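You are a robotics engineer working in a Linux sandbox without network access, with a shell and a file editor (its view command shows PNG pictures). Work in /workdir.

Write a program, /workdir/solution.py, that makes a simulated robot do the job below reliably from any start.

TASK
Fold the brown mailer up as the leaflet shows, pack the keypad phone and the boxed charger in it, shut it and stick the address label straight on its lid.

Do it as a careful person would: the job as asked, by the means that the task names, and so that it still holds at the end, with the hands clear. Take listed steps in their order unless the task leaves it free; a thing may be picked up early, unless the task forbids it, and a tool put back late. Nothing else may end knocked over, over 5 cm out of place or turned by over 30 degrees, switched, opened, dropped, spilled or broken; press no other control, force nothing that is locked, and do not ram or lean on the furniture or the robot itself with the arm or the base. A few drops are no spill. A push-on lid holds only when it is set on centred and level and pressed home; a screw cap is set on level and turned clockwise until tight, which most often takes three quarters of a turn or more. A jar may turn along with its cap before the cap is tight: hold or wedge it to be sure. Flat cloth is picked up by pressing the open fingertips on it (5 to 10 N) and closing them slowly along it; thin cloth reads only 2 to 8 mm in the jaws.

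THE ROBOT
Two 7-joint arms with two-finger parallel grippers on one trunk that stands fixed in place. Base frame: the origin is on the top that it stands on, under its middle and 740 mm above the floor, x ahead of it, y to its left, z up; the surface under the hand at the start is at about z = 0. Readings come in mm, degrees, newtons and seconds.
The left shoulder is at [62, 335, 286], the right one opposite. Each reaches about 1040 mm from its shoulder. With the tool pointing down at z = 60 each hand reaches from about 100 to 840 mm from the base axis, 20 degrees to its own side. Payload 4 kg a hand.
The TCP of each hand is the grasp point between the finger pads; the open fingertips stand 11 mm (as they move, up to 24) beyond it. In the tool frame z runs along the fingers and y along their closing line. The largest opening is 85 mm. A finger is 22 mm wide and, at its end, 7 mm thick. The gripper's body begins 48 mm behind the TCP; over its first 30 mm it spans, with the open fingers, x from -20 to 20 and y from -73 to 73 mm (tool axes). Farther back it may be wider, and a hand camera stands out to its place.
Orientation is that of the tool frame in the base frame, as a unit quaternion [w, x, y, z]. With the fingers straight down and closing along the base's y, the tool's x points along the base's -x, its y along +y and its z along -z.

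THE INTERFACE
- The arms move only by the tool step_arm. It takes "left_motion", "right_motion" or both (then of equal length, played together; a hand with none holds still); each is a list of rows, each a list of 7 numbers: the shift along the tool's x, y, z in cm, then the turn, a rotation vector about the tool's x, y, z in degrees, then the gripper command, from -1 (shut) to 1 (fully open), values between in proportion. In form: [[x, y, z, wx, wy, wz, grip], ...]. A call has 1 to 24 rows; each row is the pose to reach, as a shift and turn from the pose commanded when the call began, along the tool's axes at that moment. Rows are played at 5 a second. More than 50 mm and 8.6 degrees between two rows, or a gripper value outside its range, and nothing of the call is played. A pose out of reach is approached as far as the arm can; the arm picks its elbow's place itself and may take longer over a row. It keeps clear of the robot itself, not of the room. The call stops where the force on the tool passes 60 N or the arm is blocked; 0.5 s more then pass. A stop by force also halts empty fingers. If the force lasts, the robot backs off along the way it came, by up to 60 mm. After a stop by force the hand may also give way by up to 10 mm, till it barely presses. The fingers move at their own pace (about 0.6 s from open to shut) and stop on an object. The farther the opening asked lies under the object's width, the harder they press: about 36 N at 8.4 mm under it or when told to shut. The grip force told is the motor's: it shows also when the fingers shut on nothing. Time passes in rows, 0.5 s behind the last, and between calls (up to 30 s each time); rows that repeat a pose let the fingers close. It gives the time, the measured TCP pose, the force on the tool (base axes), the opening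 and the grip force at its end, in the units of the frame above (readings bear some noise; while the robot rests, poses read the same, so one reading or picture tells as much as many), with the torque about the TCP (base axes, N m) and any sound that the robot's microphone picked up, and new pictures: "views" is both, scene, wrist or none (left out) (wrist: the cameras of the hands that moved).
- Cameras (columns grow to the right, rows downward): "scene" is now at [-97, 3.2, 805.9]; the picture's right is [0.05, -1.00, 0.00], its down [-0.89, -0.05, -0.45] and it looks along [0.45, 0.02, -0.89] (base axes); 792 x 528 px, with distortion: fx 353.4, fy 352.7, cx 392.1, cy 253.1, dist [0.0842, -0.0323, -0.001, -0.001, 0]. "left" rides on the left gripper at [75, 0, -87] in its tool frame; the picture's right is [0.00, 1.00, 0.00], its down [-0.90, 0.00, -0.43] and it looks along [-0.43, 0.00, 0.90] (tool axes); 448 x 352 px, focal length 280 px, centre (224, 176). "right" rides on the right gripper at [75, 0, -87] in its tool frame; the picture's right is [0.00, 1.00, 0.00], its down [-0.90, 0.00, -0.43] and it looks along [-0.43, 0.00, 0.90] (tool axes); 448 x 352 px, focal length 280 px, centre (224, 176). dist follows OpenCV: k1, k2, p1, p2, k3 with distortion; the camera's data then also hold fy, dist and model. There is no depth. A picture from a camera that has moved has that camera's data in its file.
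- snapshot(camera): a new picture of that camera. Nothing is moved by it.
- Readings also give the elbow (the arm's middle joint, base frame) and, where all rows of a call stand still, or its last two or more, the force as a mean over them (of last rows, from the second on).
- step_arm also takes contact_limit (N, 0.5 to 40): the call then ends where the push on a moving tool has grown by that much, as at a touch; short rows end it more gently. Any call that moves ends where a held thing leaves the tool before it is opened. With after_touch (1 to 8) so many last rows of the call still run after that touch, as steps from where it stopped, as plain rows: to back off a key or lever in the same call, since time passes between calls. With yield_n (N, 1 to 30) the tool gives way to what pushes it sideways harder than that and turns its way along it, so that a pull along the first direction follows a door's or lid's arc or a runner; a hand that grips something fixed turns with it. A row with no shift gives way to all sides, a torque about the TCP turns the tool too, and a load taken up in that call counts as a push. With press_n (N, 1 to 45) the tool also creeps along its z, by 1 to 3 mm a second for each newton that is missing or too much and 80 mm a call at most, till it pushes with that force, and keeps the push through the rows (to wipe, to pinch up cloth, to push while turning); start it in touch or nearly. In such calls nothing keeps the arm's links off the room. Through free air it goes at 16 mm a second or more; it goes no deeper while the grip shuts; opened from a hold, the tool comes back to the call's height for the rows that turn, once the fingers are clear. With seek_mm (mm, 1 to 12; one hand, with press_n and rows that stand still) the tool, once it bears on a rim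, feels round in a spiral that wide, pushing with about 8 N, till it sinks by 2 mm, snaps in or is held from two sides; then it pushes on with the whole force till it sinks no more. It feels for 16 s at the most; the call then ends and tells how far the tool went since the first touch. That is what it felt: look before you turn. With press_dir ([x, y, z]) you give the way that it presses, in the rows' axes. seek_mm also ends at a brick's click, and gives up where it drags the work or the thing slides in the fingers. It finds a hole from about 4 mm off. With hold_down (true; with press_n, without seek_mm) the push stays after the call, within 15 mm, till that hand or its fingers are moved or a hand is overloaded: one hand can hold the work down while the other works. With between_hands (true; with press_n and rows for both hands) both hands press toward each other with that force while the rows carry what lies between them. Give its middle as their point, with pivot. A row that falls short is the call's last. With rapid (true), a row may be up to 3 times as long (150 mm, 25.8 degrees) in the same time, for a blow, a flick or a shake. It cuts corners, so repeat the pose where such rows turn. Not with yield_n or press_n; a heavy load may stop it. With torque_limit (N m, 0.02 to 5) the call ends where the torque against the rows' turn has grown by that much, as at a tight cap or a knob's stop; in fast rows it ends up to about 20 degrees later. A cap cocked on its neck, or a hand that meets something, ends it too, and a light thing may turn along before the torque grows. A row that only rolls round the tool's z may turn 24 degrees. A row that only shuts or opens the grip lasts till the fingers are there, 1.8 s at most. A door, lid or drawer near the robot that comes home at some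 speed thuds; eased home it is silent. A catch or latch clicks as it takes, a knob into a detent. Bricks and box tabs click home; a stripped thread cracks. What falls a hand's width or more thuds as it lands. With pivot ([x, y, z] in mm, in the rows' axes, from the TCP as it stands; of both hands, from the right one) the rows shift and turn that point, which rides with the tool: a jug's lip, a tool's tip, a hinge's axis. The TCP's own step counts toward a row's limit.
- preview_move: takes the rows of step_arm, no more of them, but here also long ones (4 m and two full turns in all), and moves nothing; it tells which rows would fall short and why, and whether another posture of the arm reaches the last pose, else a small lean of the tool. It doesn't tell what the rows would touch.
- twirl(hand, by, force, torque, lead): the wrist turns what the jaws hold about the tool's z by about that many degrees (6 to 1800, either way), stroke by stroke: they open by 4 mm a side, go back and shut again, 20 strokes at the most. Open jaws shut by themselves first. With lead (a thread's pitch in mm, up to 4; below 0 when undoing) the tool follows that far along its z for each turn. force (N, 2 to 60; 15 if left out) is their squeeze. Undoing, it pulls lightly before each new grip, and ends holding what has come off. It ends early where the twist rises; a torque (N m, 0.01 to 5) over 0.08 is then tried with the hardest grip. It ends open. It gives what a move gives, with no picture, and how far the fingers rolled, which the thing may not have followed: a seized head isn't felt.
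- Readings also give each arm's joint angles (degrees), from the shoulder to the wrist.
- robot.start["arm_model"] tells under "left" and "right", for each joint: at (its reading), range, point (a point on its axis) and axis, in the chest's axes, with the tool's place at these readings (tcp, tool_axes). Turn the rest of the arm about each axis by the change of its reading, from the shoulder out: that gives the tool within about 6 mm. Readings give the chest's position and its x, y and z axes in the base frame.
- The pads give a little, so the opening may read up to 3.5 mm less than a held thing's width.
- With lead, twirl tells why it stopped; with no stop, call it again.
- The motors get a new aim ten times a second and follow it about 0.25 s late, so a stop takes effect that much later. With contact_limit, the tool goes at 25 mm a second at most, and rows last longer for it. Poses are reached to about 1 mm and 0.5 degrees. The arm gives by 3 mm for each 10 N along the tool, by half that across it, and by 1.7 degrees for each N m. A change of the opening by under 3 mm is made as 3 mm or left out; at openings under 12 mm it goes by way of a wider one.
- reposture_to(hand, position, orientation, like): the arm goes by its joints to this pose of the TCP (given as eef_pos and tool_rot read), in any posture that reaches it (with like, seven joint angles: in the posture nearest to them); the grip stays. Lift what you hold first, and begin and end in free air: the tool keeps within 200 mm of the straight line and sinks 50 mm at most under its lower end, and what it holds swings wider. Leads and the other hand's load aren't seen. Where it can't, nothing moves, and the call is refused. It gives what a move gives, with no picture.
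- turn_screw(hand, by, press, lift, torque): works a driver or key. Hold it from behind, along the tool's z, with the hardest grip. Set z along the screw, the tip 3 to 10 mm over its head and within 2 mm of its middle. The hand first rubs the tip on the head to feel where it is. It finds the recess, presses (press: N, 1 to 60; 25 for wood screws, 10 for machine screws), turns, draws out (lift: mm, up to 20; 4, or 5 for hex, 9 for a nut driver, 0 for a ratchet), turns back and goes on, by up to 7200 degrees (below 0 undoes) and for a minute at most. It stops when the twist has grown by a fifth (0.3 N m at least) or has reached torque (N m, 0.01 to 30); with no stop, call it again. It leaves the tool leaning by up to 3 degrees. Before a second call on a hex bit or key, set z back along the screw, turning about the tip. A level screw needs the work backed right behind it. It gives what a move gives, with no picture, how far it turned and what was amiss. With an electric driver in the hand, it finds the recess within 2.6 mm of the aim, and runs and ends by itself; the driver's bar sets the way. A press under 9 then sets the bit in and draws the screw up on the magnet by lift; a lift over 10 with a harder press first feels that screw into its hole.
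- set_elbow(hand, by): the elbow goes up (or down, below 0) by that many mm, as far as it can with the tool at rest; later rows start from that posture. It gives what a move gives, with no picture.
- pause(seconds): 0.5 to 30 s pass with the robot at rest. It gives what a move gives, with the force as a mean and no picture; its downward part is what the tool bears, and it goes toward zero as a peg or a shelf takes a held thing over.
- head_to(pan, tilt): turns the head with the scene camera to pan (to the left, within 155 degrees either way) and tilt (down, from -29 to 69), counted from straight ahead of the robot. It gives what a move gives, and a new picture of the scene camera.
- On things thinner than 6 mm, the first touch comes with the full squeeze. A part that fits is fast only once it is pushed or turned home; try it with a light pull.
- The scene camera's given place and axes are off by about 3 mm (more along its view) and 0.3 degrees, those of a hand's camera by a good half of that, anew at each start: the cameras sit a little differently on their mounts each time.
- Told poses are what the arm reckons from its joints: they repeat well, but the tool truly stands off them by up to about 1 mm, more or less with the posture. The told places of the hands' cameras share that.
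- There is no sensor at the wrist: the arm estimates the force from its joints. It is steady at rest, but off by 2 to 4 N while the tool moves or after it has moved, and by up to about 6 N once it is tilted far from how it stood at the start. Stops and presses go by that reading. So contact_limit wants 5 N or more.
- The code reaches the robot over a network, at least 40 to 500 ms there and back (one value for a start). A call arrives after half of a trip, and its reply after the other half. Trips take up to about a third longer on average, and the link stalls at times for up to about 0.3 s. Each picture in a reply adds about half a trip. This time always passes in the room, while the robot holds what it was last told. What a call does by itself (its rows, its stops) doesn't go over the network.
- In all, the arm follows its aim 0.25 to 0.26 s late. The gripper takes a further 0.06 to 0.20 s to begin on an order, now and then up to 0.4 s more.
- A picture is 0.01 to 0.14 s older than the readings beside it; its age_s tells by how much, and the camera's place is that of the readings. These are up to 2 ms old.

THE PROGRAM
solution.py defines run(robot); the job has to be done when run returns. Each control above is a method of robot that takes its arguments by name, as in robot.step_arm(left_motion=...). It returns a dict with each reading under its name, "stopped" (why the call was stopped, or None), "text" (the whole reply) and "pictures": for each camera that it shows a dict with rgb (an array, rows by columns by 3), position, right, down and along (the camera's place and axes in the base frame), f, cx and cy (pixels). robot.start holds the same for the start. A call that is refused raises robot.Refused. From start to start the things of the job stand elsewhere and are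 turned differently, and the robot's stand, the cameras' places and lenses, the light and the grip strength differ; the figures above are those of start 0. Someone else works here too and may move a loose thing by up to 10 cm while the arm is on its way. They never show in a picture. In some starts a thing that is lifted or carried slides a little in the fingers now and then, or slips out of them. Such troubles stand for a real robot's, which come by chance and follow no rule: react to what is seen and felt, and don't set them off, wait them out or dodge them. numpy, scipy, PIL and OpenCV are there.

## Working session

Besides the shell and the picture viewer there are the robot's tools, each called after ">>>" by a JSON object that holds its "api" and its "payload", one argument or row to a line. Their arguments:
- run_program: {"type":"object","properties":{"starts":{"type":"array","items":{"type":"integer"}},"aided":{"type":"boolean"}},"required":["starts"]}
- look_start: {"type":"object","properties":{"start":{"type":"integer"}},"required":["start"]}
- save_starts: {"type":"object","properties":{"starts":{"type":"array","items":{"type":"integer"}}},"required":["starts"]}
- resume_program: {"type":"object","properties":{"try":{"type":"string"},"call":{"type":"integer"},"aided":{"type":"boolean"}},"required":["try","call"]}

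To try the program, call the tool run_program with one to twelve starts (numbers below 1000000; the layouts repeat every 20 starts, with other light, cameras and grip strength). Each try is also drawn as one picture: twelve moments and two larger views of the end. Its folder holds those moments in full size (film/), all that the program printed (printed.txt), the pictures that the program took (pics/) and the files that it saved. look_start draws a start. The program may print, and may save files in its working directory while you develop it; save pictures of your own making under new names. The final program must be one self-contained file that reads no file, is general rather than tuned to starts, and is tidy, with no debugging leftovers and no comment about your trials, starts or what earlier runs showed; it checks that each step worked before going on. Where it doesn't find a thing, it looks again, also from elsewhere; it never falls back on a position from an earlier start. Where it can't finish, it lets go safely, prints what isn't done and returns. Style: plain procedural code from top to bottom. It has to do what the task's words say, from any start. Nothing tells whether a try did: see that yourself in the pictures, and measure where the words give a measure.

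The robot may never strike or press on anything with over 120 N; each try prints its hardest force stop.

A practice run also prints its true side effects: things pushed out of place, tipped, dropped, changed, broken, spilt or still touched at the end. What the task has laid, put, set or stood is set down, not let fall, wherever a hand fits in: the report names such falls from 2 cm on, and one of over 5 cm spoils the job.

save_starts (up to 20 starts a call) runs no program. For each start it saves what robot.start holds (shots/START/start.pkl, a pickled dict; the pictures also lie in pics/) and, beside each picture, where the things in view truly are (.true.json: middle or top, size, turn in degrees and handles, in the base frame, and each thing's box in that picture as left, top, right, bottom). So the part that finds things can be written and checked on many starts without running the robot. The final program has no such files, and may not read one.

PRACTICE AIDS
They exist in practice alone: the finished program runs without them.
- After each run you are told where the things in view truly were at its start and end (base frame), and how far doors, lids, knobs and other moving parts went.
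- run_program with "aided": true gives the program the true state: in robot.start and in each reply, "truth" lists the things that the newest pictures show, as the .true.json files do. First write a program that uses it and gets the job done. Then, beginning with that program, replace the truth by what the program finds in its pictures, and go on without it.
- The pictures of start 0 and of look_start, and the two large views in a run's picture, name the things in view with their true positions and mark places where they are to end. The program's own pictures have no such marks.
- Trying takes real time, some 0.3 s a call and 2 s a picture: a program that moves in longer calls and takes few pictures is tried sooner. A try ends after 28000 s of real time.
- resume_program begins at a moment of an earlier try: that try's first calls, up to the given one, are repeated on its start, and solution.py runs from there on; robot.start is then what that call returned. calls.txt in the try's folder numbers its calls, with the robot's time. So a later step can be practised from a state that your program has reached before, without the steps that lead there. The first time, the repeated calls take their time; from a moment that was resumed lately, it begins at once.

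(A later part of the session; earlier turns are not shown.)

```bash
cd /workdir && cat dev/p0_head.py dev/p1_geom.py
```

```text
from itertools import product

import cv2
import numpy as np
from scipy.spatial.transform import Rotation

UP = np.array([0.0, 0.0, 1.0])
HANDS = {"left": 1, "right": -1}
OTHER = {"left": "right", "right": "left"}

state = {}


class Trouble(Exception):
    """A step did not go as it should."""


# ------------------------------------------------------------------ geometry

def vec(*values):
    return np.array(values, float)


def unit(v):
    return np.asarray(v, float) / np.linalg.norm(v)


def cos_sin(degrees):
    return np.cos(np.radians(degrees)), np.sin(np.radians(degrees))


def wrap(degrees, period=360):
    return (degrees + period / 2) % period - period / 2


def turn(axis, degrees):
    cross = np.cross(np.eye(3), unit(axis))
    c, s = cos_sin(degrees)
    return np.eye(3) + np.multiply.outer(s, cross) + np.multiply.outer(1 - c, cross @ cross)


def yawed(degrees):
    return turn(UP, degrees)


def angle_between(a, b):
    return np.degrees(Rotation.from_matrix(a.T @ b).magnitude())


def placed(spot, points):
    """Points given in the frame of a spot (x, y, yaw), in the base frame."""
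    return np.asarray(points, float) @ yawed(spot[2]).T + [spot[0], spot[1], 0]


def tool(camera, lean_u=0, lean_v=0):
    """Fingers down, the camera toward an azimuth, the hand's body leaned toward +u and +v."""
    lean = Rotation.from_rotvec(np.radians([-lean_v, lean_u, 0])).as_matrix()
    return lean @ yawed(camera) @ np.diag([1.0, -1.0, -1.0])


def reach(width):
    """How far the fingertips stand beyond the TCP."""
    return np.sqrt(57.5 ** 2 - (width / 2 - 5.7) ** 2) - 33.3


def tips(point, R, width=0, y=0):
    """The pose that puts the fingertips' plane, at y along the closing line, on a point."""
    return np.asarray(point, float) - R @ vec(0, y, reach(width)), R, width


def on(spot, pose):
    return placed(spot, pose[0]), yawed(spot[2]) @ pose[1], pose[2]


def shifted(pose, by):
    return pose[0] + by, pose[1], pose[2]


def raised(pose, z):
    return shifted(pose, UP * max(0, z - pose[0][2]))


def opened(pose, width):
    return pose[0], pose[1], width


# ------------------------------------------------------- arms and obstacles

SHOULDER = vec(60, 330, 286)
UPPER_ARM, FOREARM, HAND = 421, 314, 310
HAND_BALLS = np.array([[0, 0, 10, 12], [0, 0, -10, 16], [0, 16, -32, 20], [0, -16, -32, 20], [0, 42, -66, 26],
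                       [0, -42, -66, 26], [0, 0, -100, 42], [0, 0, -150, 45], [0, 0, -200, 47], [0, 0, -255, 47],
                       [0, 0, -310, 55], [75, 0, -95, 28], [45, 0, -185, 38]], float)


def posture(hand, p, R):
    """Joint angles, elbow and wrist with the elbow straight up; p and R may be stacks of poses."""
    mirror = vec(1, HANDS[hand], 1)
    p, R = p * mirror, R * np.outer(mirror, mirror)
    span = p - R[..., 2] * HAND - SHOULDER
    length = np.clip(np.linalg.norm(span, axis=-1), 120, UPPER_ARM + FOREARM - 1)
    heading = np.degrees(np.arctan2(span[..., 1], span[..., 0]))
    bend = np.degrees(np.arccos((length ** 2 - UPPER_ARM ** 2 - FOREARM ** 2) / (2 * UPPER_ARM * FOREARM)))
    pitch = np.degrees(np.arctan2(np.hypot(span[..., 0], span[..., 1]), span[..., 2])
                       - np.arccos((UPPER_ARM ** 2 + length ** 2 - FOREARM ** 2) / (2 * UPPER_ARM * length)))
    W = np.swapaxes(yawed(heading) @ turn([0, 1, 0], pitch + bend), -1, -2) @ R @ yawed(180)
    wrist = np.degrees([np.arctan2(W[..., 1, 2], W[..., 0, 2]), np.arccos(np.clip(W[..., 2, 2], -1, 1)),
                        np.arctan2(W[..., 2, 1], -W[..., 2, 0])])
    elbow = SHOULDER + (yawed(heading) @ turn([0, 1, 0], pitch))[..., 2] * UPPER_ARM
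    return np.stack([-heading, pitch, 0 * pitch, bend, *wrist], -1), elbow * mirror, (SHOULDER + span) * mirror


def body(hand, pose):
    """Balls (centres, radii) that cover an arm, and its margin to the joints' ends in about mm."""
    p, R = pose[:2]
    q, elbow, wrist = posture(hand, p, R)
    shoulder = SHOULDER * [1, HANDS[hand], 1]
    links = [shoulder + (elbow - shoulder) * t for t in (0.4, 0.6, 0.8, 1)]
    links += [elbow + (wrist - elbow) * t for t in (0.2, 0.4, 0.6, 0.8)]
    balls = p[..., None, :] + HAND_BALLS[:, :3] @ np.swapaxes(R, -1, -2)
    margin = np.min([6 * (144 - q[..., 3]), 2 * (q[..., 3] - 20), 3 * (q[..., 5] - 5), 3 * (114 - q[..., 5]),
                     2 * (150 - abs(q[..., 4])), 1.5 * (165 - abs(q[..., 6]))], axis=0)
    return np.concatenate([balls, np.stack(links, -2)], -2), np.r_[HAND_BALLS[:, 3], [52] * 8], margin


def solid(spot, planes):
    """A convex obstacle from planes (nx, ny, nz, offset) given in the frame of a spot."""
    planes = np.array(planes, float)
    normals = planes[:, :3] @ yawed(spot[2]).T
    return normals, planes[:, 3] + normals @ vec(spot[0], spot[1], 0)


def block(spot, size):
    a, b = size[0] / 2, size[1] / 2
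    return solid(spot, [[1, 0, 0, a], [-1, 0, 0, a], [0, 1, 0, b], [0, -1, 0, b], [0, 0, 1, size[2]]])


def distance(points, solids):
    gaps = [(points @ normals.T - offsets).max(-1) for normals, offsets in solids]
    return np.min(gaps, axis=0) if gaps else np.full(points.shape[:-1], 1e3)


def furniture():
    """What must not be touched: the walls, the leaflet, the label's feeder and the robot's own stand."""
    mat = state["mat"]
    feeder = (*placed(state["label"], [0, 25, 0])[:2], state["label"][2])
    return [solid(mat, [[-1, 0, 0, -315]]), solid(mat, [[0, -1, 0, -610]]),
            solid(mat, [[-0.94, 0, 0.34, -85], [0, -1, 0, -120], [0, 0, 1, 270]]),
            block(feeder, (122, 144, 78)), block((-10, 0, 0), (110, 90, 900)),
            block((60, 330, 0), (96, 96, 200)), block((60, -330, 0), (96, 96, 200))]


def clearance(poses, solids, only=None):
    """The least room that arms in these poses have: to the solids, to each other and in their joints."""
    arms = [body(hand, pose) for hand, pose in poses.items()]
    gaps = [np.minimum(margin, (distance(centres, solids) - radii).min(-1))
            for hand, (centres, radii, margin) in zip(poses, arms) if only in (None, hand)]
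    if len(arms) == 2:
        (a, ra, _), (b, rb, _) = arms
        gaps.append((np.linalg.norm(a[..., :, None, :] - b[..., None, :, :], axis=-1) - ra[:, None] - rb).min((-1, -2)))
    return np.min(np.broadcast_arrays(*gaps), axis=0)
```

```bash
cd /workdir && cat dev/p2_move.py dev/dbg.py dev/mk.sh dev/pr.sh dev/e9.py dev/e6.py
```

```text
# -------------------------------------------------------------------- motion

def call(control, **arguments):
    reply = getattr(state["robot"], control)(**arguments)
    if "left_eef_pos" in reply:
        state["reading"] = reply
    return reply


def measured(hand):
    w, x, y, z = state["reading"][hand + "_tool_rot"]
    return vec(*state["reading"][hand + "_eef_pos"]), Rotation.from_quat([x, y, z, w]).as_matrix()


def force(hand):
    return vec(*state["reading"][hand + "_force"])


def width(hand):
    return state["reading"][hand + "_width"]


def aim(hand):
    """The pose and opening that the hand was last told."""
    return state["aim"][hand]


def blend(a, b, t):
    spin = Rotation.from_matrix(a[1].T @ b[1]).as_rotvec()
    return a[0] + (b[0] - a[0]) * t, a[1] @ Rotation.from_rotvec(spin * t).as_matrix(), a[2] + (b[2] - a[2]) * t


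def row(start, pose):
    shift = start[1].T @ (pose[0] - start[0]) / 10
    spin = np.degrees(Rotation.from_matrix(start[1].T @ pose[1]).as_rotvec())
    return [*map(float, shift), *map(float, spin), float(np.clip(pose[2] / 42.5 - 1, -1, 1))]


def move(ways, mm=45, degrees=8, may_stop=False, **options):
    """Take each hand through its list of poses, in step with the other."""
    paths = {hand: [aim(hand)] for hand in ways}
    for k in range(max(map(len, ways.values()))):
        legs = {hand: (paths[hand][-1], way[min(k, len(way) - 1)]) for hand, way in ways.items()}
        count = max(max(np.linalg.norm(b[0] - a[0]) / mm, angle_between(a[1], b[1]) / degrees) for a, b in legs.values())
        count = max(1, int(np.ceil(count - 1e-6)))
        for hand, (a, b) in legs.items():
            paths[hand] += [blend(a, b, (i + 1) / count) for i in range(count)]
    for first in range(1, max(map(len, paths.values())), 24):
        parts = {hand: path[first:first + 24] for hand, path in paths.items()}
        reply = call("step_arm", **{hand + "_motion": [row(aim(hand), pose) for pose in part]
                                    for hand, part in parts.items()}, **options)
        short = reply["stopped"] or "out of reach" in reply["text"]
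        for hand, part in parts.items():
            state["aim"][hand] = (*measured(hand), part[-1][2]) if short else part[-1]
        if short and may_stop and reply["stopped"]:
            return True
        if short:
            raise Trouble(reply["stopped"] or "a pose was out of reach")
    return False


def fly(ways):
    move(ways, mm=75, degrees=12, rapid=True)


def swing(hand, pose):
    """Go by the joints to a pose, with the elbow up."""
    x, y, z, w = map(float, Rotation.from_matrix(pose[1]).as_quat())
    reply = call("reposture_to", hand=hand, position=[float(v) for v in pose[0]], orientation=[w, x, y, z],
                 like=[float(v) for v in posture(hand, *pose[:2])[0]])
    state["aim"][hand] = (*(measured(hand) if reply["stopped"] else pose[:2]), aim(hand)[2])
    if reply["stopped"]:
        raise Trouble(reply["stopped"])


def elbow_astray(hand):
    return np.linalg.norm(posture(hand, *aim(hand)[:2])[1] - state["reading"][hand + "_elbow"]) > 70


def rest_pose(hand, R=None):
    return vec(370, 225 * HANDS[hand], 255), tool(0) if R is None else R, 0


def roll(a, b):
    """How far the tool turns about its own axis between two orientations."""
    return abs(np.degrees(Rotation.from_matrix(a.T @ b).as_rotvec()[2]))


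def travel(goals, z=200):
    """Lift, cross at a safe height and come down on the goals. Large rolls are made at the hand's own side."""
    for hand, goal in goals.items():
        if roll(aim(hand)[1], goal[1]) > 35:
            camera = np.degrees(np.arctan2(goal[1][1, 0], goal[1][0, 0]))
            fly({hand: [raised(aim(hand), z), raised((rest_pose(hand)[0], *aim(hand)[1:]), z)]})
            swing(hand, rest_pose(hand, tool(camera)))
    fly({hand: [raised(aim(hand), z), raised(goal, z)] for hand, goal in goals.items()})
    for hand in goals:
        if elbow_astray(hand):
            swing(hand, aim(hand))
    fly({hand: [goal] for hand, goal in goals.items()})


def stacked(poses, axis):
    return [np.expand_dims(np.array(part), axis) for part in zip(*poses)]


def aside(hand, busy):
    """A waiting pose for a hand, near where it is and clear of the poses that the other goes through."""
    R = tool(np.degrees(np.arctan2(aim(hand)[1][1, 0], aim(hand)[1][0, 0])))
    places = [(vec(x, y * HANDS[hand], z), R, 0)
              for x, y, z in product(range(130, 460, 60), range(225, 660, 60), (255, 330))]
    room = clearance({hand: stacked(places, 0), OTHER[hand]: stacked(busy, 1)}, furniture(), only=hand).min(0)
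    return places[np.argmax(np.minimum(room, 60) - [np.linalg.norm(p - aim(hand)[0]) / 20 for p, _, _ in places])]


def pause(seconds):
    call("pause", seconds=seconds)


import time
np.set_printoptions(precision=1,suppress=True,linewidth=200)
LOG=open('log.txt','w'); T0=time.time(); TR={}
def print(*a):
    LOG.write(' '.join(' '.join(str(x) for x in a).split())+'\n'); LOG.flush()
_call=call
def call(control,**k):
    r=_call(control,**k); state['n']=state.get('n',0)+1; note(r)
    extra=[l for l in r.get('text','').split('\n') if l and not l.startswith(('time','left_','right_','chest','head','left joints','right joints','stops so far','hardest'))]
    if extra and control!='snapshot': print(f"#{state['n']} {control}",extra)
    if control=='reposture_to': print(f"#{state['n']} swing",k['hand'],'t',r['time'])
    return r
def note(r):
    for e in r.get('truth') or []: TR[e['name'].replace('brown mailer ','')]=e
def angles(r):
    t=r.get('truth') or []
    ab=lambda n:''.join(w[0] for w in n.split()[2:]).upper() if len(n.split())>3 else n.split()[2]
    s=' '.join(f"{ab(e['name'])}={e['now']:.0f}" for e in sorted(t,key=lambda e:e['name']) if 'now' in e and abs(e['now'])>1.4)
    for e in t:
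        if e['name']=='brown mailer': s+=f" | {e['centre']} {e['yaw']} t{e['tilt']}"
    return s
def snap(cam,tag=''):
    r=call('snapshot',camera=cam); print(f"#{state['n']} snap",cam,tag,angles(r)); return r
def rep(h,tag=''):
    p,R=measured(h); p=p+R[:,2]*reach(width(h)); b=state['box']; B=yawed(b[2]); r=state['reading']
    print(f"#{state['n']} {tag} {h} tip",B.T@(p-[b[0],b[1],0]),'F',B.T@force(h),'w',width(h),'q',np.array(r[h+'_joint angles']).round().astype(int),'t',r['time'])
def tspot(n): e=TR[n]; return (*e['centre'][:2],e['yaw'])
def truebox():
    state['box']=tspot('brown mailer')
def loose_solids():
    return [block(state[n],SIZES[n]) for n in SIZES if n in state]
SIZES={'phone':(112,47,16),'charger':(74,44,24)}
def begin(robot,n=0):
    state.update(robot=robot,reading=robot.start,aim={},n=n); note(robot.start)
    for h in HANDS: w=width(h); state['aim'][h]=(*measured(h),0. if w<4 else min(w,85.))
    for k,n in (('box','brown mailer'),('phone','keypad phone'),('charger','boxed charger'),('label','address label')):
        if n in TR: state[k]=tspot(n)
#!/bin/bash
cd /workdir; cat dev/p[0-8]_*.py dev/dbg.py "$@" > solution.py; date
#!/bin/bash
d=$(ls -d /workdir/runs/* | tail -1); echo $d; cat $(find $d -name log.txt)
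def run(robot):
    begin(robot,91); state.update(mat=(440,124,0),box=(410,31,90),label=(203,-204,-124),phone=(247,473,1),charger=(424,512,-100))
    fold_back_wall(); truebox(); print('CALL',state['n'])
    side=-1; h=hand_at(side)
    fold_side(side)
    move({h:[opened(aim(h),30)]});  snap(h,'open'); move({h:[shifted(aim(h),UP*70)]},may_stop=True); snap(h,'free'); pause(2); snap(h,'free')
MATS=[(324,0,-45),(436,84,0),(420,36,0),(384,-28,0),(428,28,0),(428,224,0),(432,-168,0),(400,68,-45),(440,24,0),(432,-68,0),(432,24,0),(432,-68,0),(440,-76,0),(428,-72,0),(428,-76,0),(440,24,0),(436,24,0),(432,-172,0),(428,-76,0),(440,124,0)]
def run(robot):
    begin(robot); state['mat']=MATS[{400:16,214:0,315:19,434:8,347:6}[state['box'][0]]]
    for h in HANDS: swing(h,rest_pose(h)); rep(h)
    move({h:[rest_pose(h)] for h in HANDS}); snap('scene'); snap('left'); snap('right'); state['charger']=tspot('boxed charger'); state['phone']=tspot('keypad phone'); truebox()
    plan=max(map(plan_end,ENDS),key=lambda p:p[0]); first=plan[1]
    raise_end(plan); truebox(); print('CALL',state['n'])
    slide(choose_spot(0,range(-45,31,15),RIMS['blank'],lid_stances()),RIMS[first],first); truebox(); print('CALL',state['n'])
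    raise_end(plan_end([n for n in ENDS if n!=first][0])); truebox(); print('CALL',state['n'])
    raise_lid(); truebox(); print('CALL',state['n'])
    slide(choose_spot(90,range(-30,21,10),RIMS['lid up'],side_stances()),RIMS['lid up'],'front wall'); snap('scene'); print('CALL',state['n'])
```

```bash
cd /workdir && cat dev/p4_fold.py
```

```text
# ------------------------------------------------------------------- folding

FRONT, BACK = -90, 90
WALL_REST = 80
ENDS = {"front wall": (-54, -1, 63), "flap": (221.4, 1, 57.6)}
SIDE_WALL = [(168, -56), (200, -52), (231, -49), (231, 0), (231, 49), (200, 52), (168, 56), (144, 58)]
FLAT = SIDE_WALL + [(144, 98), (141, 163), (141, 196), (87, 215), (45, 224), (0, 224)]
RIMS = {"front wall": FLAT + [(0, -58), (70, -58), (144, -58), (80, 270), (45, 279), (0, 279)],
        "flap": FLAT + [(0, -117), (60, -117), (120, -113), (144, -98)],
        "blank": FLAT + [(0, -117), (60, -117), (120, -113), (144, -98), (80, 270), (45, 279), (0, 279)]}
RIMS = {name: np.array([(side * u, v, 0) for side in (1, -1) for u, v in half], float) for name, half in RIMS.items()}
RIMS["lid up"] = np.array([(side * u, v, z) for side in (1, -1) for u, v, z in
                           [(u, v, 0) for u, v in SIDE_WALL + [(0, -58), (70, -58), (144, -58)]]
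                           + [(0, 120, 45), (70, 120, 45), (141, 100, 32), (141, 170, 80), (80, 195, 98), (0, 195, 98)]], float)


def box(pose):
    """A pose in the mailer's frame, in the base frame."""
    return on(state["box"], pose)


def corner_drop(R):
    """How far the lowest corner of the shut fingertips lies under their middle."""
    return half_extent(UP, R)


def half_extent(direction, R):
    return 11 * abs(direction @ R[:, 0]) + 6 * abs(direction @ R[:, 1])


def hold_pose(u, v, R, gap=0):
    return tips([u, v, 3 + gap + corner_drop(R)], R)


def hold(hand, u, v, R, newtons=35):
    """Press the card down on the table with the shut fingertips."""
    touch = box(hold_pose(u, v, R))
    give = touch[1] @ np.diag([0.25, 0.25, 0.43]) @ touch[1].T @ -UP
    move({hand: [touch, shifted(touch, give * newtons)]}, mm=12)
    missing = newtons - force(hand)[2]
    if abs(missing) > 8:
        move({hand: [shifted(aim(hand), give * np.clip(missing, -15, 25))]}, mm=6)
    rep(hand, 'hold')
    if force(hand)[2] < newtons / 2:
        raise Trouble("the holding hand found no support")


def let_go(hand):
    move({hand: [shifted(aim(hand), UP * 26)]}, mm=13)


def pusher(hinge, out, angle, length, overlap, R, opening=0, y=0):
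    """The pose in which a fingertip bears on the outside of a panel that stands at this angle."""
    c, s = cos_sin(angle)
    along, normal, finger = out * c + UP * s, out * s - UP * c, -R[:, 2]
    edge = hinge + along * length + normal * 1.5
    if finger @ normal < 0:
        across = unit(out - finger * (out @ finger))
        point = edge - finger * overlap + across * half_extent(across, R)
    else:
        point = edge - along * overlap + normal * half_extent(normal, R)
    point[2] = max(point[2], 1.5 + corner_drop(R))
    return tips(point, R, opening, y)


def on_edge(hinge, out, angle, radius, R):
    """The pose in which the fingertips' inner corner is on an arc round a crease."""
    c, s = cos_sin(angle)
    return tips(hinge * [1, 1, 0] + out * (half_extent(out, R) + radius * c) + UP * (radius * s - 2 + corner_drop(R)), R)


def peel(hand, hinge, out, length, R, arc):
    """Lift a flat panel by the friction on its edge, along an arc of (angle, squeeze), till a crease takes a set."""
    def at(angle, squeeze):
        return box(on_edge(hinge, out, angle, length - squeeze, R))

    move({hand: [shifted(at(0, -9), UP * 4), at(0, -9)]}, mm=25)
    move({hand: [at(0, -1), at(*arc[0]), at(*arc[0])]}, mm=12)
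    rep(hand, 'preload')
    move({hand: [at(*step) for step in arc[1:]]}, mm=7)
    rep(hand, 'peeled'); snap(hand)
    move({hand: [at(arc[-1][0], -20)]}, mm=15)
    snap(hand, 'free')


def scoop(hand, hinge, out, length, R, last, overlap=12, dwell=6):
    """Get under a panel that is off the table, push it over to an angle and let the crease set."""
    clear = hinge + out * (length + 24)
    high = raised(tips(clear, R), (yawed(-state["box"][2]) @ aim(hand)[0])[2])
    angles = [a for a in range(10, last - 5, 15)] + [last]
    way = [high, tips(clear + UP * (2 + corner_drop(R)), R)] + [pusher(hinge, out, a, length, overlap, R) for a in angles]
    move({hand: [box(pose) for pose in way]})
    rep(hand, 'over'); snap(hand)
    pause(dwell)
    move({hand: [box(pusher(hinge, out, a, length, overlap, R)) for a in np.linspace(last, last / 2, 5)[1:]]})
    snap(hand, 'free')


def plan_end(name):
    """Choose hands, places and leans for raising an end panel wherever the blank lies."""
    v, way, length = ENDS[name]
    out, solids, options = vec(0, way, 0), furniture() + loose_solids(), []
    for u in (-62, -28, 28, 62):
        hinge = vec(u, v, 1.5)
        holds = [(u, v - 78 * way, tool(camera, 32 * cos_sin(toward)[0], -32 * way * cos_sin(toward)[1]))
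                 for toward in (20, 55, 90, 125, 160) for camera in range(0, 360, 30)]
        holding = stacked([box(hold_pose(*h)) for h in holds], 0)
        for worker, camera, lean in product(HANDS, (FRONT, BACK, 0, 180), (0, 20)):
            upright, leaning = tool(camera), tool(camera, 0, lean * way)
            work = [on_edge(hinge, out, 0, length + 12, upright), on_edge(hinge, out, 50, length - 10, upright)]
            work += [pusher(hinge, out, angle, length, 12, leaning) for angle in (0, 141)]
            room = clearance({worker: stacked(map(box, work), 1), OTHER[worker]: holding}, solids).min(0)
            rolls = abs(wrap(camera + state["box"][2])) + np.degrees(np.arccos(holding[1][0, :, 0, 0]))
            score = np.minimum(room, 25) - rolls / 20
            options.append((score.max(), name, worker, hinge, upright, leaning, holds[score.argmax()], room[score.argmax()]))
    best = max(options, key=lambda option: option[0])
    print('plan', *best[1:4], 'cam', best[4][:2, 0], 'lean', round(-best[5][1, 2], 1), 'hold cam', best[6][2][:2, 0], 'up', -best[6][2][:2, 2], 'room', round(best[7]), 'score', round(best[0]))
    return best[:7]


def raise_end(plan):
    _, name, worker, hinge, upright, leaning, holding = plan
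    holder, out, length = OTHER[worker], vec(0, ENDS[name][1], 0), ENDS[name][2]
    travel({holder: box(hold_pose(*holding, gap=15)),
            worker: box(shifted(on_edge(hinge, out, 0, length + 15, upright), UP * 25))})
    snap(worker); snap(holder); truebox()
    hold(holder, *holding)
    peel(worker, hinge, out, length, upright, [(angle, 9) for angle in range(0, 51, 5)])
    scoop(worker, hinge, out, length, leaning, 141)
    let_go(holder)


def end_grip(name, opening, z=28):
    v, way, _ = ENDS[name]
    return tips([0, v + way * min(5, opening), z], tool(0), opening)


def pinch(hand, approach, shut):
    """Come down astride a wall and shut the fingers on it."""
    move({hand: [approach, opened(shut, approach[2])]}, mm=30)
    move({hand: [shut]})
    rep(hand, 'pinch')
    if not 1 < width(hand) < 16:
        raise Trouble("the fingers did not close on the card")


def raise_lid():
    """Lift the lid by its tuck flap till the back wall's crease sets, then push it up from below."""
    def lifted(angle):
        c, s = cos_sin(angle)
        R = tool(0, 0, -angle / 2.5)
        return box(tips(hinge + vec(0, c, s) * 167.4 - R[:, 2] * 26.5, R))

    hinge, out, holding = vec(0, 54, 1.5), vec(0, 1, 0), (0, 0, tool(0, 0, -10))
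    travel({"right": box(hold_pose(*holding, gap=15)), "left": box(end_grip("flap", 40, 80))})
    hold("right", *holding, 25)
    pinch("left", box(end_grip("flap", 40)), lifted(0))
    move({"left": [lifted(angle) for angle in (10, 20, 30, 40)]})
    snap('left', 'lifted')
    move({"left": [lifted(angle) for angle in (40, 40, 40, 30, 18)]})
    move({"left": [opened(lifted(18), 36), shifted(opened(lifted(18), 36), UP * 50)]})
    snap('left', 'free')
    move({"left": [box(tips([0, 262, 115], tool(0, 0, 25)))]})
    scoop("left", hinge, out, 169, tool(0, 0, 25), 70, overlap=14, dwell=3)
    let_go("right")


def spots_grid(yaw):
    xs, ys = np.meshgrid(np.arange(170, 560, 15.0), np.arange(-330, 331, 15.0))
    return np.c_[xs.ravel(), ys.ravel(), 0 * xs.ravel()], yawed(yaw)


def room_at(origins, turning, outline, stances, solids):
    """The least room for the card and for the hands' stances, at each of many origins."""
    gaps = [distance(origins[:, None] + outline @ turning.T, solids).min(1)]
    for stance in stances:
        gaps.append(clearance({hand: (origins + turning @ pose[0], turning @ pose[1]) for hand, pose in stance.items()}, solids))
    return np.min(gaps, axis=0)


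def choose_spot(yaw, swerves, outline, stances):
    """The spot near a yaw at which the card and the hands' stances have the most room."""
    options = []
    for swerve in swerves:
        origins, turning = spots_grid(yaw + swerve)
        room = room_at(origins, turning, outline, stances, furniture())
        loose = room_at(origins, turning, outline, stances, loose_solids())
        score = np.minimum(room, 35) + 0.15 * np.clip(loose, -20, 25) - abs(swerve) / 6 - np.hypot(origins[:, 0] - 400, origins[:, 1]) / 40
        options.append((score.max(), (*origins[score.argmax(), :2], yaw + swerve), room[score.argmax()], loose[score.argmax()]))
    best = max(options, key=lambda option: option[0])
    print('spot', np.array(best[1]), 'room', round(best[2]), 'loose', round(best[3]))
    return best[1]


def plan_slide(start, goal, outline, handle):
    """The hand and the row of spots through which the mailer slides best from one spot to another."""
    options = []
    for hand, low in (("left", -215), ("right", -125)):
        first = (start[2] - low) % 360 + low
        steps = int(abs(goal[2] - first) // 15) + 2
        yaws = np.r_[[first] * 2, np.linspace(first, goal[2], steps), [goal[2]] * 2]
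        origins = spots_grid(0)[0]
        hops = ((origins[:, None] - origins) ** 2).sum(-1) / 40
        cost, links = ((origins[:, :2] - start[:2]) ** 2).sum(1) / 40, []
        for yaw in yaws:
            stances = [{hand: end_grip(handle, 0)}]
            hard, soft = (room_at(origins, yawed(yaw), outline, stances, s) for s in (furniture(), loose_solids()))
            cost = cost + np.maximum(0, 25 - hard) ** 2 * 4 + np.clip(20 - soft, 0, 30) ** 2 / 4
            links.append((cost + hops).argmin(1))
            reached, cost = cost, (cost + hops).min(1)
        reached = reached + ((origins[:, :2] - goal[:2]) ** 2).sum(1) / 40
        index = [reached.argmin()]
        for link in links[-2::-1]:
            index.insert(0, link[index[0]])
        options.append((reached.min(), hand, [(*origins[i, :2], yaw) for i, yaw in zip(index, yaws)] + [goal]))
    best = min(options, key=lambda option: option[0])
    print('slide', best[1], 'cost', round(best[0]), 'hard', round(min(distance(placed(s, outline), furniture()).min() for s in best[2])),
          'soft', round(min(distance(placed(s, outline), loose_solids()).min() for s in best[2])))
    return best[1:]


def slide(goal, outline, handle):
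    """Take the mailer by its front wall and slide it to a spot."""
    hand, spots = plan_slide(state["box"], goal, outline, handle)
    busy = [on(spot, end_grip(handle, 0)) for spot in [state["box"]] + spots]
    travel({OTHER[hand]: aside(OTHER[hand], busy + [aim(hand), rest_pose(hand)])}, z=120)
    travel({hand: box(end_grip(handle, 40, 80))})
    pinch(hand, box(end_grip(handle, 40)), box(end_grip(handle, 0)))
    for i in range(0, len(spots), 4):
        move({hand: [on(spot, end_grip(handle, 0, 29)) for spot in spots[i:i + 4]]}, mm=30, degrees=4)
    state["box"] = goal
    move({hand: [opened(aim(hand), 36)]})
    move({hand: [box(end_grip(handle, 36, 100))]})
    snap(hand)


def lid_stances():
    out, flap, wall = vec(0, 1, 0), vec(0, 221.4, 1.5), vec(0, 54, 1.5)
    return [{"left": on_edge(flap, out, 0, 75, tool(0))}, {"right": on_edge(-wall, -out, 0, 80, tool(0))},
            {"left": on_edge(wall, out, 0, 195, tool(0, 0, 25))}, {"right": hold_pose(0, 5, tool(0, 0, -8))}]


def side_stances():
    return [{hand: tips([255 * s, 0, 0], tool(FRONT)), OTHER[hand]: hold_pose(-45 * s, -15, tool(FRONT, -25 * s, -10))}
            for hand, s in HANDS.items()] + [
            {hand: tips([130 * s, v, 30], tool(FRONT, 10 * s, lean))} for hand, s in HANDS.items() for v, lean in ((-75, 0), (70, -30))] + [
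            {hand: tips([130 * s, 70, 125], tool(FRONT, 45 * s, -20))} for hand, s in HANDS.items()]


def hand_at(side):
    return "left" if side > 0 else "right"


def fold_back_wall():
    """Push lid and back wall over from behind, so that they spring back to upright."""
    side = 1 if state["box"][1] > 0 else -1
    holder, worker = hand_at(side), hand_at(-side)
    holding, R = (185 * side, 15, tool(FRONT, 25 * side)), tool(FRONT, -12 * side)
    hinge, out = vec(-25 * side, 54, 1.5), vec(0, 1, 0)
    travel({holder: box(hold_pose(*holding, gap=15)), worker: box(pusher(hinge, out, 25, 185, 22, R))}, z=240)
    snap(worker); truebox()
    hold(holder, *holding, 30)
    way = [pusher(hinge, out, a, 168, 22, R) for a in (35, 50, 65, 80, 95, 110, 125, 135)]
    way += [pusher(hinge, out, 134, 168, 116, R)]
    move({worker: [box(pose) for pose in way + [shifted(way[-1], vec(0, -3, -12))]]}, mm=25)
    rep(worker, 'over'); snap(worker); snap(holder)
    pause(10)
    way = [pusher(hinge, out, 134, 168, 116, R)] + [pusher(hinge, out, a, 168, 22, R) for a in (130, 110, 95, 82, 70)]
    move({worker: [box(pose) for pose in way + [tips([hinge[0], 130, 215], R)]]}, mm=35)
    snap(worker, 'free')
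    let_go(holder)


def swung(pose, point, axis, degrees):
    """A pose turned about an axis through a point."""
    T = turn(axis, degrees)
    return point + T @ (pose[0] - point), T @ pose[1], pose[2]


def front_grip(side, opening=0, z=28):
    """The grip on the front wall that leaves room for work on one side."""
    return tips([-32 * side, -54 - min(5, opening), z], tool(90 + 90 * side, -20 * side), opening)


def ear_pusher(side, end, angle, R):
    """The pose in which the fingertips bear on an ear (end: -1 front, 1 back) folded in by an angle."""
    c, s = cos_sin(WALL_REST if end > 0 else 90)
    upward, inward, outward = vec(0, end * c, s), vec(0, -end * s, c), vec(side, 0, 0)
    c, s = cos_sin(angle)
    along, normal = outward * c + inward * s, outward * s - inward * c
    return tips(vec(94.8 * side, 54 * end, 1.5) + upward * (11 + corner_drop(R)) + along * 34
                + normal * (1.5 + half_extent(normal, R)), R)


def fold_ear(side, end):
    hand = hand_at(side)
    R = tool(FRONT, 48 * side, -8) if end > 0 else tool(FRONT, 12 * side, 0)
    start = shifted(ear_pusher(side, end, 0, R), vec(0, 14 * end, 0))
    outside = shifted(start, vec(45 * side, 0, 5))
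    beside = shifted(outside, vec(0, -75 * end, 15))
    fly({hand: [box(beside)]})
    way = [outside, start] + [ear_pusher(side, end, a, R) for a in range(0, 161, 20)]
    move({hand: [box(pose) for pose in way]}, mm=25)
    rep(hand, 'ear'); snap(hand)
    pause(4)
    move({hand: [box(ear_pusher(side, end, a, R)) for a in (135, 110, 85)] + [box(beside)]}, mm=25)
    snap(hand, 'free')


def roller(side, rise, bend, lean, opening=0):
    """The pose in which the inner finger bears on an inner wall, bent by an angle against the risen outer wall."""
    out, R = vec(side, 0, 0), tool(FRONT, lean * side, -8)
    hinge = vec(98.2 * side, -4, 1.5) + (out * cos_sin(rise)[0] + UP * cos_sin(rise)[1]) * 63.1
    return pusher(hinge, out, rise + bend, 67, 18, R, opening, y=opening / 2 * np.sign(R[:, 1] @ -out))


def astride(side, inner, outer, z):
    """The pose with the pads at these distances from the mailer's middle, either side of a side wall."""
    return tips([(inner + outer) / 2 * side, -4, z], tool(FRONT, 0, -8), outer - inner)


def raise_side(side):
    """Lift the mailer a little, put a finger under a side wall and push that up till its creases set."""
    hand, holder, hinge = hand_at(side), hand_at(-side), vec(-32 * side, -54, 1.5)
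    under = tips([223 * side, -4, 7], tool(FRONT, 35 * side))
    relaxed = swung(front_grip(side), hinge, [1, 0, 0], 16)
    lifted = shifted(swung(relaxed, hinge, [0, 1, 0], -3 * side), UP * 24)
    fly({hand: [box(shifted(under, vec(35 * side, 0, 25))), box(shifted(under, vec(35 * side, 0, 0)))]})
    move({holder: [box(pose) for pose in (front_grip(side), relaxed, lifted)]}, mm=10, degrees=5)
    rep(holder, 'lifted'); snap(hand)
    move({hand: [box(under)]}, mm=15)
    move({holder: [box(pose) for pose in (relaxed, front_grip(side), front_grip(side, z=20))]}, mm=10, degrees=5)
    rep(holder, 'down'); snap(hand)
    move({hand: [box(roller(side, *step)) for step in ((4, 20, 35), (14, 26, 35), (28, 32, 35), (42, 38, 30), (58, 42, 22))]}, mm=20)
    rep(hand, 'rise58'); snap(hand)
    pause(2)
    move({hand: [box(pose) for pose in (roller(side, 40, 30, 22), tips([250 * side, 0, 100], tool(FRONT, 22 * side)))]}, mm=30)
    snap(hand, 'free')


def nudge_back_wall(side):
    """Push the lid's wing from behind, so that the back wall stands as upright as its crease lets it."""
    hand, R = hand_at(side), tool(FRONT, 20 * side)
    fly({hand: [box(tips([u * side, v, 128], R)) for u, v in ((215, 60), (200, 140), (112, 140))]})
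    move({hand: [box(tips([112 * side, v, 128], R)) for v in (56, 56, 110)]}, mm=18)
    fly({hand: [box(tips([u * side, v, 128], R)) for u, v in ((200, 125), (215, 60))]})
    snap(hand, 'nudged')


def roll_side(side):
    """Raise an outer wall over the ears and roll its inner wall down till the tabs are in their slots."""
    hand, gap = hand_at(side), 62
    fly({hand: [box(tips([250 * side, 0, z], tool(FRONT, 25 * side))) for z in (110, 35)]})
    move({hand: [box(roller(side, *step)) for step in ((20, 15, 25), (32, 25, 25), (46, 35, 25), (60, 40, 20), (72, 42, 14, 20), (84, 44, 7, 40), (93, 48, 0, gap))]}, mm=25)
    rep(hand, 'rise90'); snap(hand)
    move({hand: [box(roller(side, 93, bend, 0, gap)) for bend in (66, 82)]}, mm=10)
    rep(hand, 'level'); snap(hand)
    for tag, steps in (('down', ((53, 113, 59), (54, 104, 49))), ('down', ((60, 102, 38), (69, 101, 30))), ('near', ((80, 100, 26),) * 2),
                       ('shut', ((94.7, 94.7, 25),)), ('press', ((94.7, 94.7, 18),)), ('press', ((94.7, 94.7, 11),))):
        move({hand: [box(astride(side, *step)) for step in steps]}, mm=6, may_stop=True)
        rep(hand, tag); snap(hand)
    move({hand: [box(astride(side, 94.7, 94.7, measured(hand)[0][2] - 24))]}, mm=4)


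def fold_side(side):
    hand, holder = hand_at(side), hand_at(-side)
    travel({holder: box(front_grip(side, 40, 85)), hand: box(tips([180 * side, 0, 60], tool(FRONT)))}, z=230)
    pinch(holder, box(front_grip(side, 40)), box(front_grip(side)))
    move({holder: [box(front_grip(side, z=19))]}, mm=5)
    rep(holder, 'hold'); snap(hand); truebox()
    fold_ear(side, -1)
    fold_ear(side, 1)
    print('CALL', state['n'])
    raise_side(side); truebox()
    nudge_back_wall(side)
    print('CALL', state['n'])
    roll_side(side)
```

```bash
cd /workdir && ls runs | tail -3 && ls runs/027_start19 runs/027_start19/pics | head -60 && tail -25 $(find runs/027_start19 -name log.txt)
```

```text
025_start19
026_start19
027_start19
runs/027_start19:
calls.txt
film
film.png
log.txt
pics
printed.txt
solution.py

runs/027_start19/pics:
116_left.json
116_left.png
122_right.json
122_right.png
125_right.json
125_right.png
126_left.json
126_left.png
130_right.json
130_right.png
140_right.json
140_right.png
144_right.json
144_right.png
147_right.json
147_right.png
151_right.json
151_right.png
154_right.json
154_right.png
157_right.json
157_right.png
161_right.json
161_right.png
163_right.json
163_right.png
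166_right.json
166_right.png
170_right.json
170_right.png
174_right.json
174_right.png
176_right.json
176_right.png
178_right.json
178_right.png
180_right.json
180_right.png
182_right.json
182_right.png
184_right.json
184_right.png
186_right.json
186_right.png
188_right.json
188_right.png
192_right.json
192_right.png
194_right.json
194_right.png
#130 snap right BW=72 FW=90 LBE=89 LFE=93 LIW=5 LOW=8 LWT=5 | [416.0, 29.0, 2.0] 91.0 t0
#131 rise58 right tip [-130.7 -3.5 103.9] F [-0.6 -0.9 -1. ] w 0.0 q [-15 39 -44 107 3 42 -23] t 233.3
#132 snap right BW=72 FW=90 LBE=89 LFE=93 LIW=5 LOW=74 LWT=6 | [417.0, 29.0, 2.0] 91.0 t0
#135 snap right free BW=72 FW=91 LBE=89 LFE=93 | [417.0, 28.0, 2.0] 91.0 t0
#139 snap right nudged BW=82 FW=91 LFE=93 LLW=2 lid=2 | [417.0, 28.0, 2.0] 91.0 t0
CALL 139
#141 rise90 right tip [-92.6 -4.3 100.8] F [-0.2 -1.2 1.4] w 61.6 q [ 16 39 -27 93 14 58 -46] t 246.7
#142 snap right BW=82 FW=91 LBE=91 LFE=93 LIW=13 LLW=2 LOW=90 LWT=40 | [416.0, 28.0, 2.0] 91.0 t0
#143 level right tip [-77.9 -3.4 71.7] F [-1.6 -0.6 2.8] w 61.6 q [ 18 42 -26 93 15 55 -48] t 248.2
#144 snap right BW=82 FW=91 LBE=90 LFE=93 LIW=13 LLW=2 LOW=90 LWT=74 | [416.0, 29.0, 2.0] 91.0 t0
#145 down right tip [-79.5 -3.8 49.4] F [-0.5 -0.7 3.4] w 50.4 q [ 18 44 -25 94 16 52 -48] t 249.9
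#146 snap right BW=83 FW=90 LBE=90 LFE=93 LIW=35 LLW=2 LOW=90 LWT=81 | [416.0, 29.0, 2.0] 91.0 t0
#147 down right tip [-83.5 -3.7 31.1] F [ 2.4 -0.3 4. ] w 32.9 q [ 18 46 -25 95 16 50 -48] t 251.9
#148 snap right BW=83 FW=90 LBE=90 LFE=93 LIW=60 LLW=2 LOW=90 LWT=87 lid=2 | [416.0, 29.0, 2.0] 91.0 t0
#149 near right tip [-89.5 -3.9 27. ] F [ 2.4 -1.2 4.6] w 20.3 q [ 17 46 -26 96 18 49 -48] t 252.9
#150 snap right BW=83 FW=90 LBE=89 LFE=92 LIW=76 LLW=2 LOW=89 LWT=88 | [416.0, 28.0, 2.0] 91.0 t0
#151 shut right tip [-94.7 -4. 27.6] F [0.6 0.4 7.2] w 9.1 q [ 17 46 -26 96 18 49 -48] t 254.3
#152 snap right BW=82 FW=90 LBE=90 LFE=90 LIW=110 LOW=90 LWT=70 | [416.0, 28.0, 2.0] 91.0 t0
#153 press right tip [-94.6 -4. 27.5] F [-2. 2.8 22. ] w 9.1 q [ 17 46 -26 96 18 49 -48] t 255.3
#154 snap right BW=82 FW=90 LBE=90 LFE=90 LIW=110 LOW=90 LWT=70 | [416.0, 28.0, 2.0] 91.0 t0
#155 press right tip [-94.3 -4.2 25. ] F [-3.4 4.9 31.3] w 9.1 q [ 17 46 -25 96 18 49 -48] t 256.4
#156 snap right BW=82 FW=90 LBE=90 LFE=90 LIW=104 LOW=90 LWT=76 | [416.0, 28.0, 2.0] 91.0 t0
#159 snap right open BW=82 FW=91 LBE=90 LFE=90 LIW=102 LOW=90 LWT=77 | [417.0, 29.0, 2.0] 91.0 t0
#161 snap right free BW=82 FW=91 LBE=90 LFE=90 LIW=102 LOW=90 LWT=77 | [416.0, 28.0, 2.0] 91.0 t0
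#163 snap right free BW=82 FW=91 LBE=90 LFE=90 LIW=102 LOW=90 LWT=77 | [416.0, 28.0, 2.0] 91.0 t0
```

```bash
cd /workdir && cat runs/027_start19/printed.txt | head -30; tail -30 runs/027_start19/calls.txt | cut -c1-200; cat dev/mont.py; python3 dev/mont.py last 'pics/*_right.png' 3 1.0 14,15,16,17,18,21 2>&1 | tail -3
```

```text
134 237.6 s step_arm
135 237.6 s snapshot
136 239.3 s step_arm
137 241.7 s step_arm
138 242.8 s step_arm
139 242.9 s snapshot
140 243.9 s step_arm
141 246.7 s step_arm
142 246.8 s snapshot
143 248.2 s step_arm
144 248.2 s snapshot
145 249.9 s step_arm
146 250.0 s snapshot
147 251.9 s step_arm
148 251.9 s snapshot
149 252.9 s step_arm
150 253.0 s snapshot
151 254.3 s step_arm
152 254.3 s snapshot
153 255.3 s step_arm
154 255.4 s snapshot
155 256.4 s step_arm
156 256.4 s snapshot
157 257.8 s step_arm
158 259.0 s step_arm
159 259.1 s snapshot
160 260.1 s step_arm
161 260.1 s snapshot
162 262.7 s pause
163 262.8 s snapshot
import cv2, numpy as np, glob, sys
# usage: mont.py run pattern cols scale [start:stop:step]
run,pat,cols,sc=sys.argv[1],sys.argv[2],int(sys.argv[3]),float(sys.argv[4])
d=sorted(glob.glob('/workdir/runs/*'))[-1] if run=='last' else glob.glob(f'/workdir/runs/{run}*')[0]
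f=sorted(glob.glob(f'{d}/{pat}'))
if len(sys.argv)>5 and sys.argv[5]!='-':
    a=sys.argv[5]
    f=[f[int(i)] for i in a.split(',')] if ':' not in a else f[slice(*[int(x) if x else None for x in a.split(':')])]
crop=[int(x) for x in sys.argv[6].split(',')] if len(sys.argv)>6 else None
ims=[]
for x in f:
    im=cv2.imread(x)
    if crop: im=im[crop[1]:crop[3],crop[0]:crop[2]]
    im=cv2.convertScaleAbs(im,alpha=min(2.2,200/max(1,np.percentile(im,95))))
    im=cv2.resize(im,None,fx=sc,fy=sc,interpolation=cv2.INTER_CUBIC if sc>1 else cv2.INTER_AREA)
    if ims and im.shape!=ims[0].shape: im=cv2.resize(im,ims[0].shape[1::-1])
    cv2.putText(im,x.split('/')[-1][:-4],(4,14),0,0.5,(0,255,255),1); ims.append(im)
while len(ims)%cols: ims.append(ims[0]*0)
cv2.imwrite('/workdir/tmp/a.png',np.vstack([np.hstack(ims[i:i+cols]) for i in range(0,len(ims),cols)]))
print(d,len(f))
/workdir/runs/027_start19 6
```

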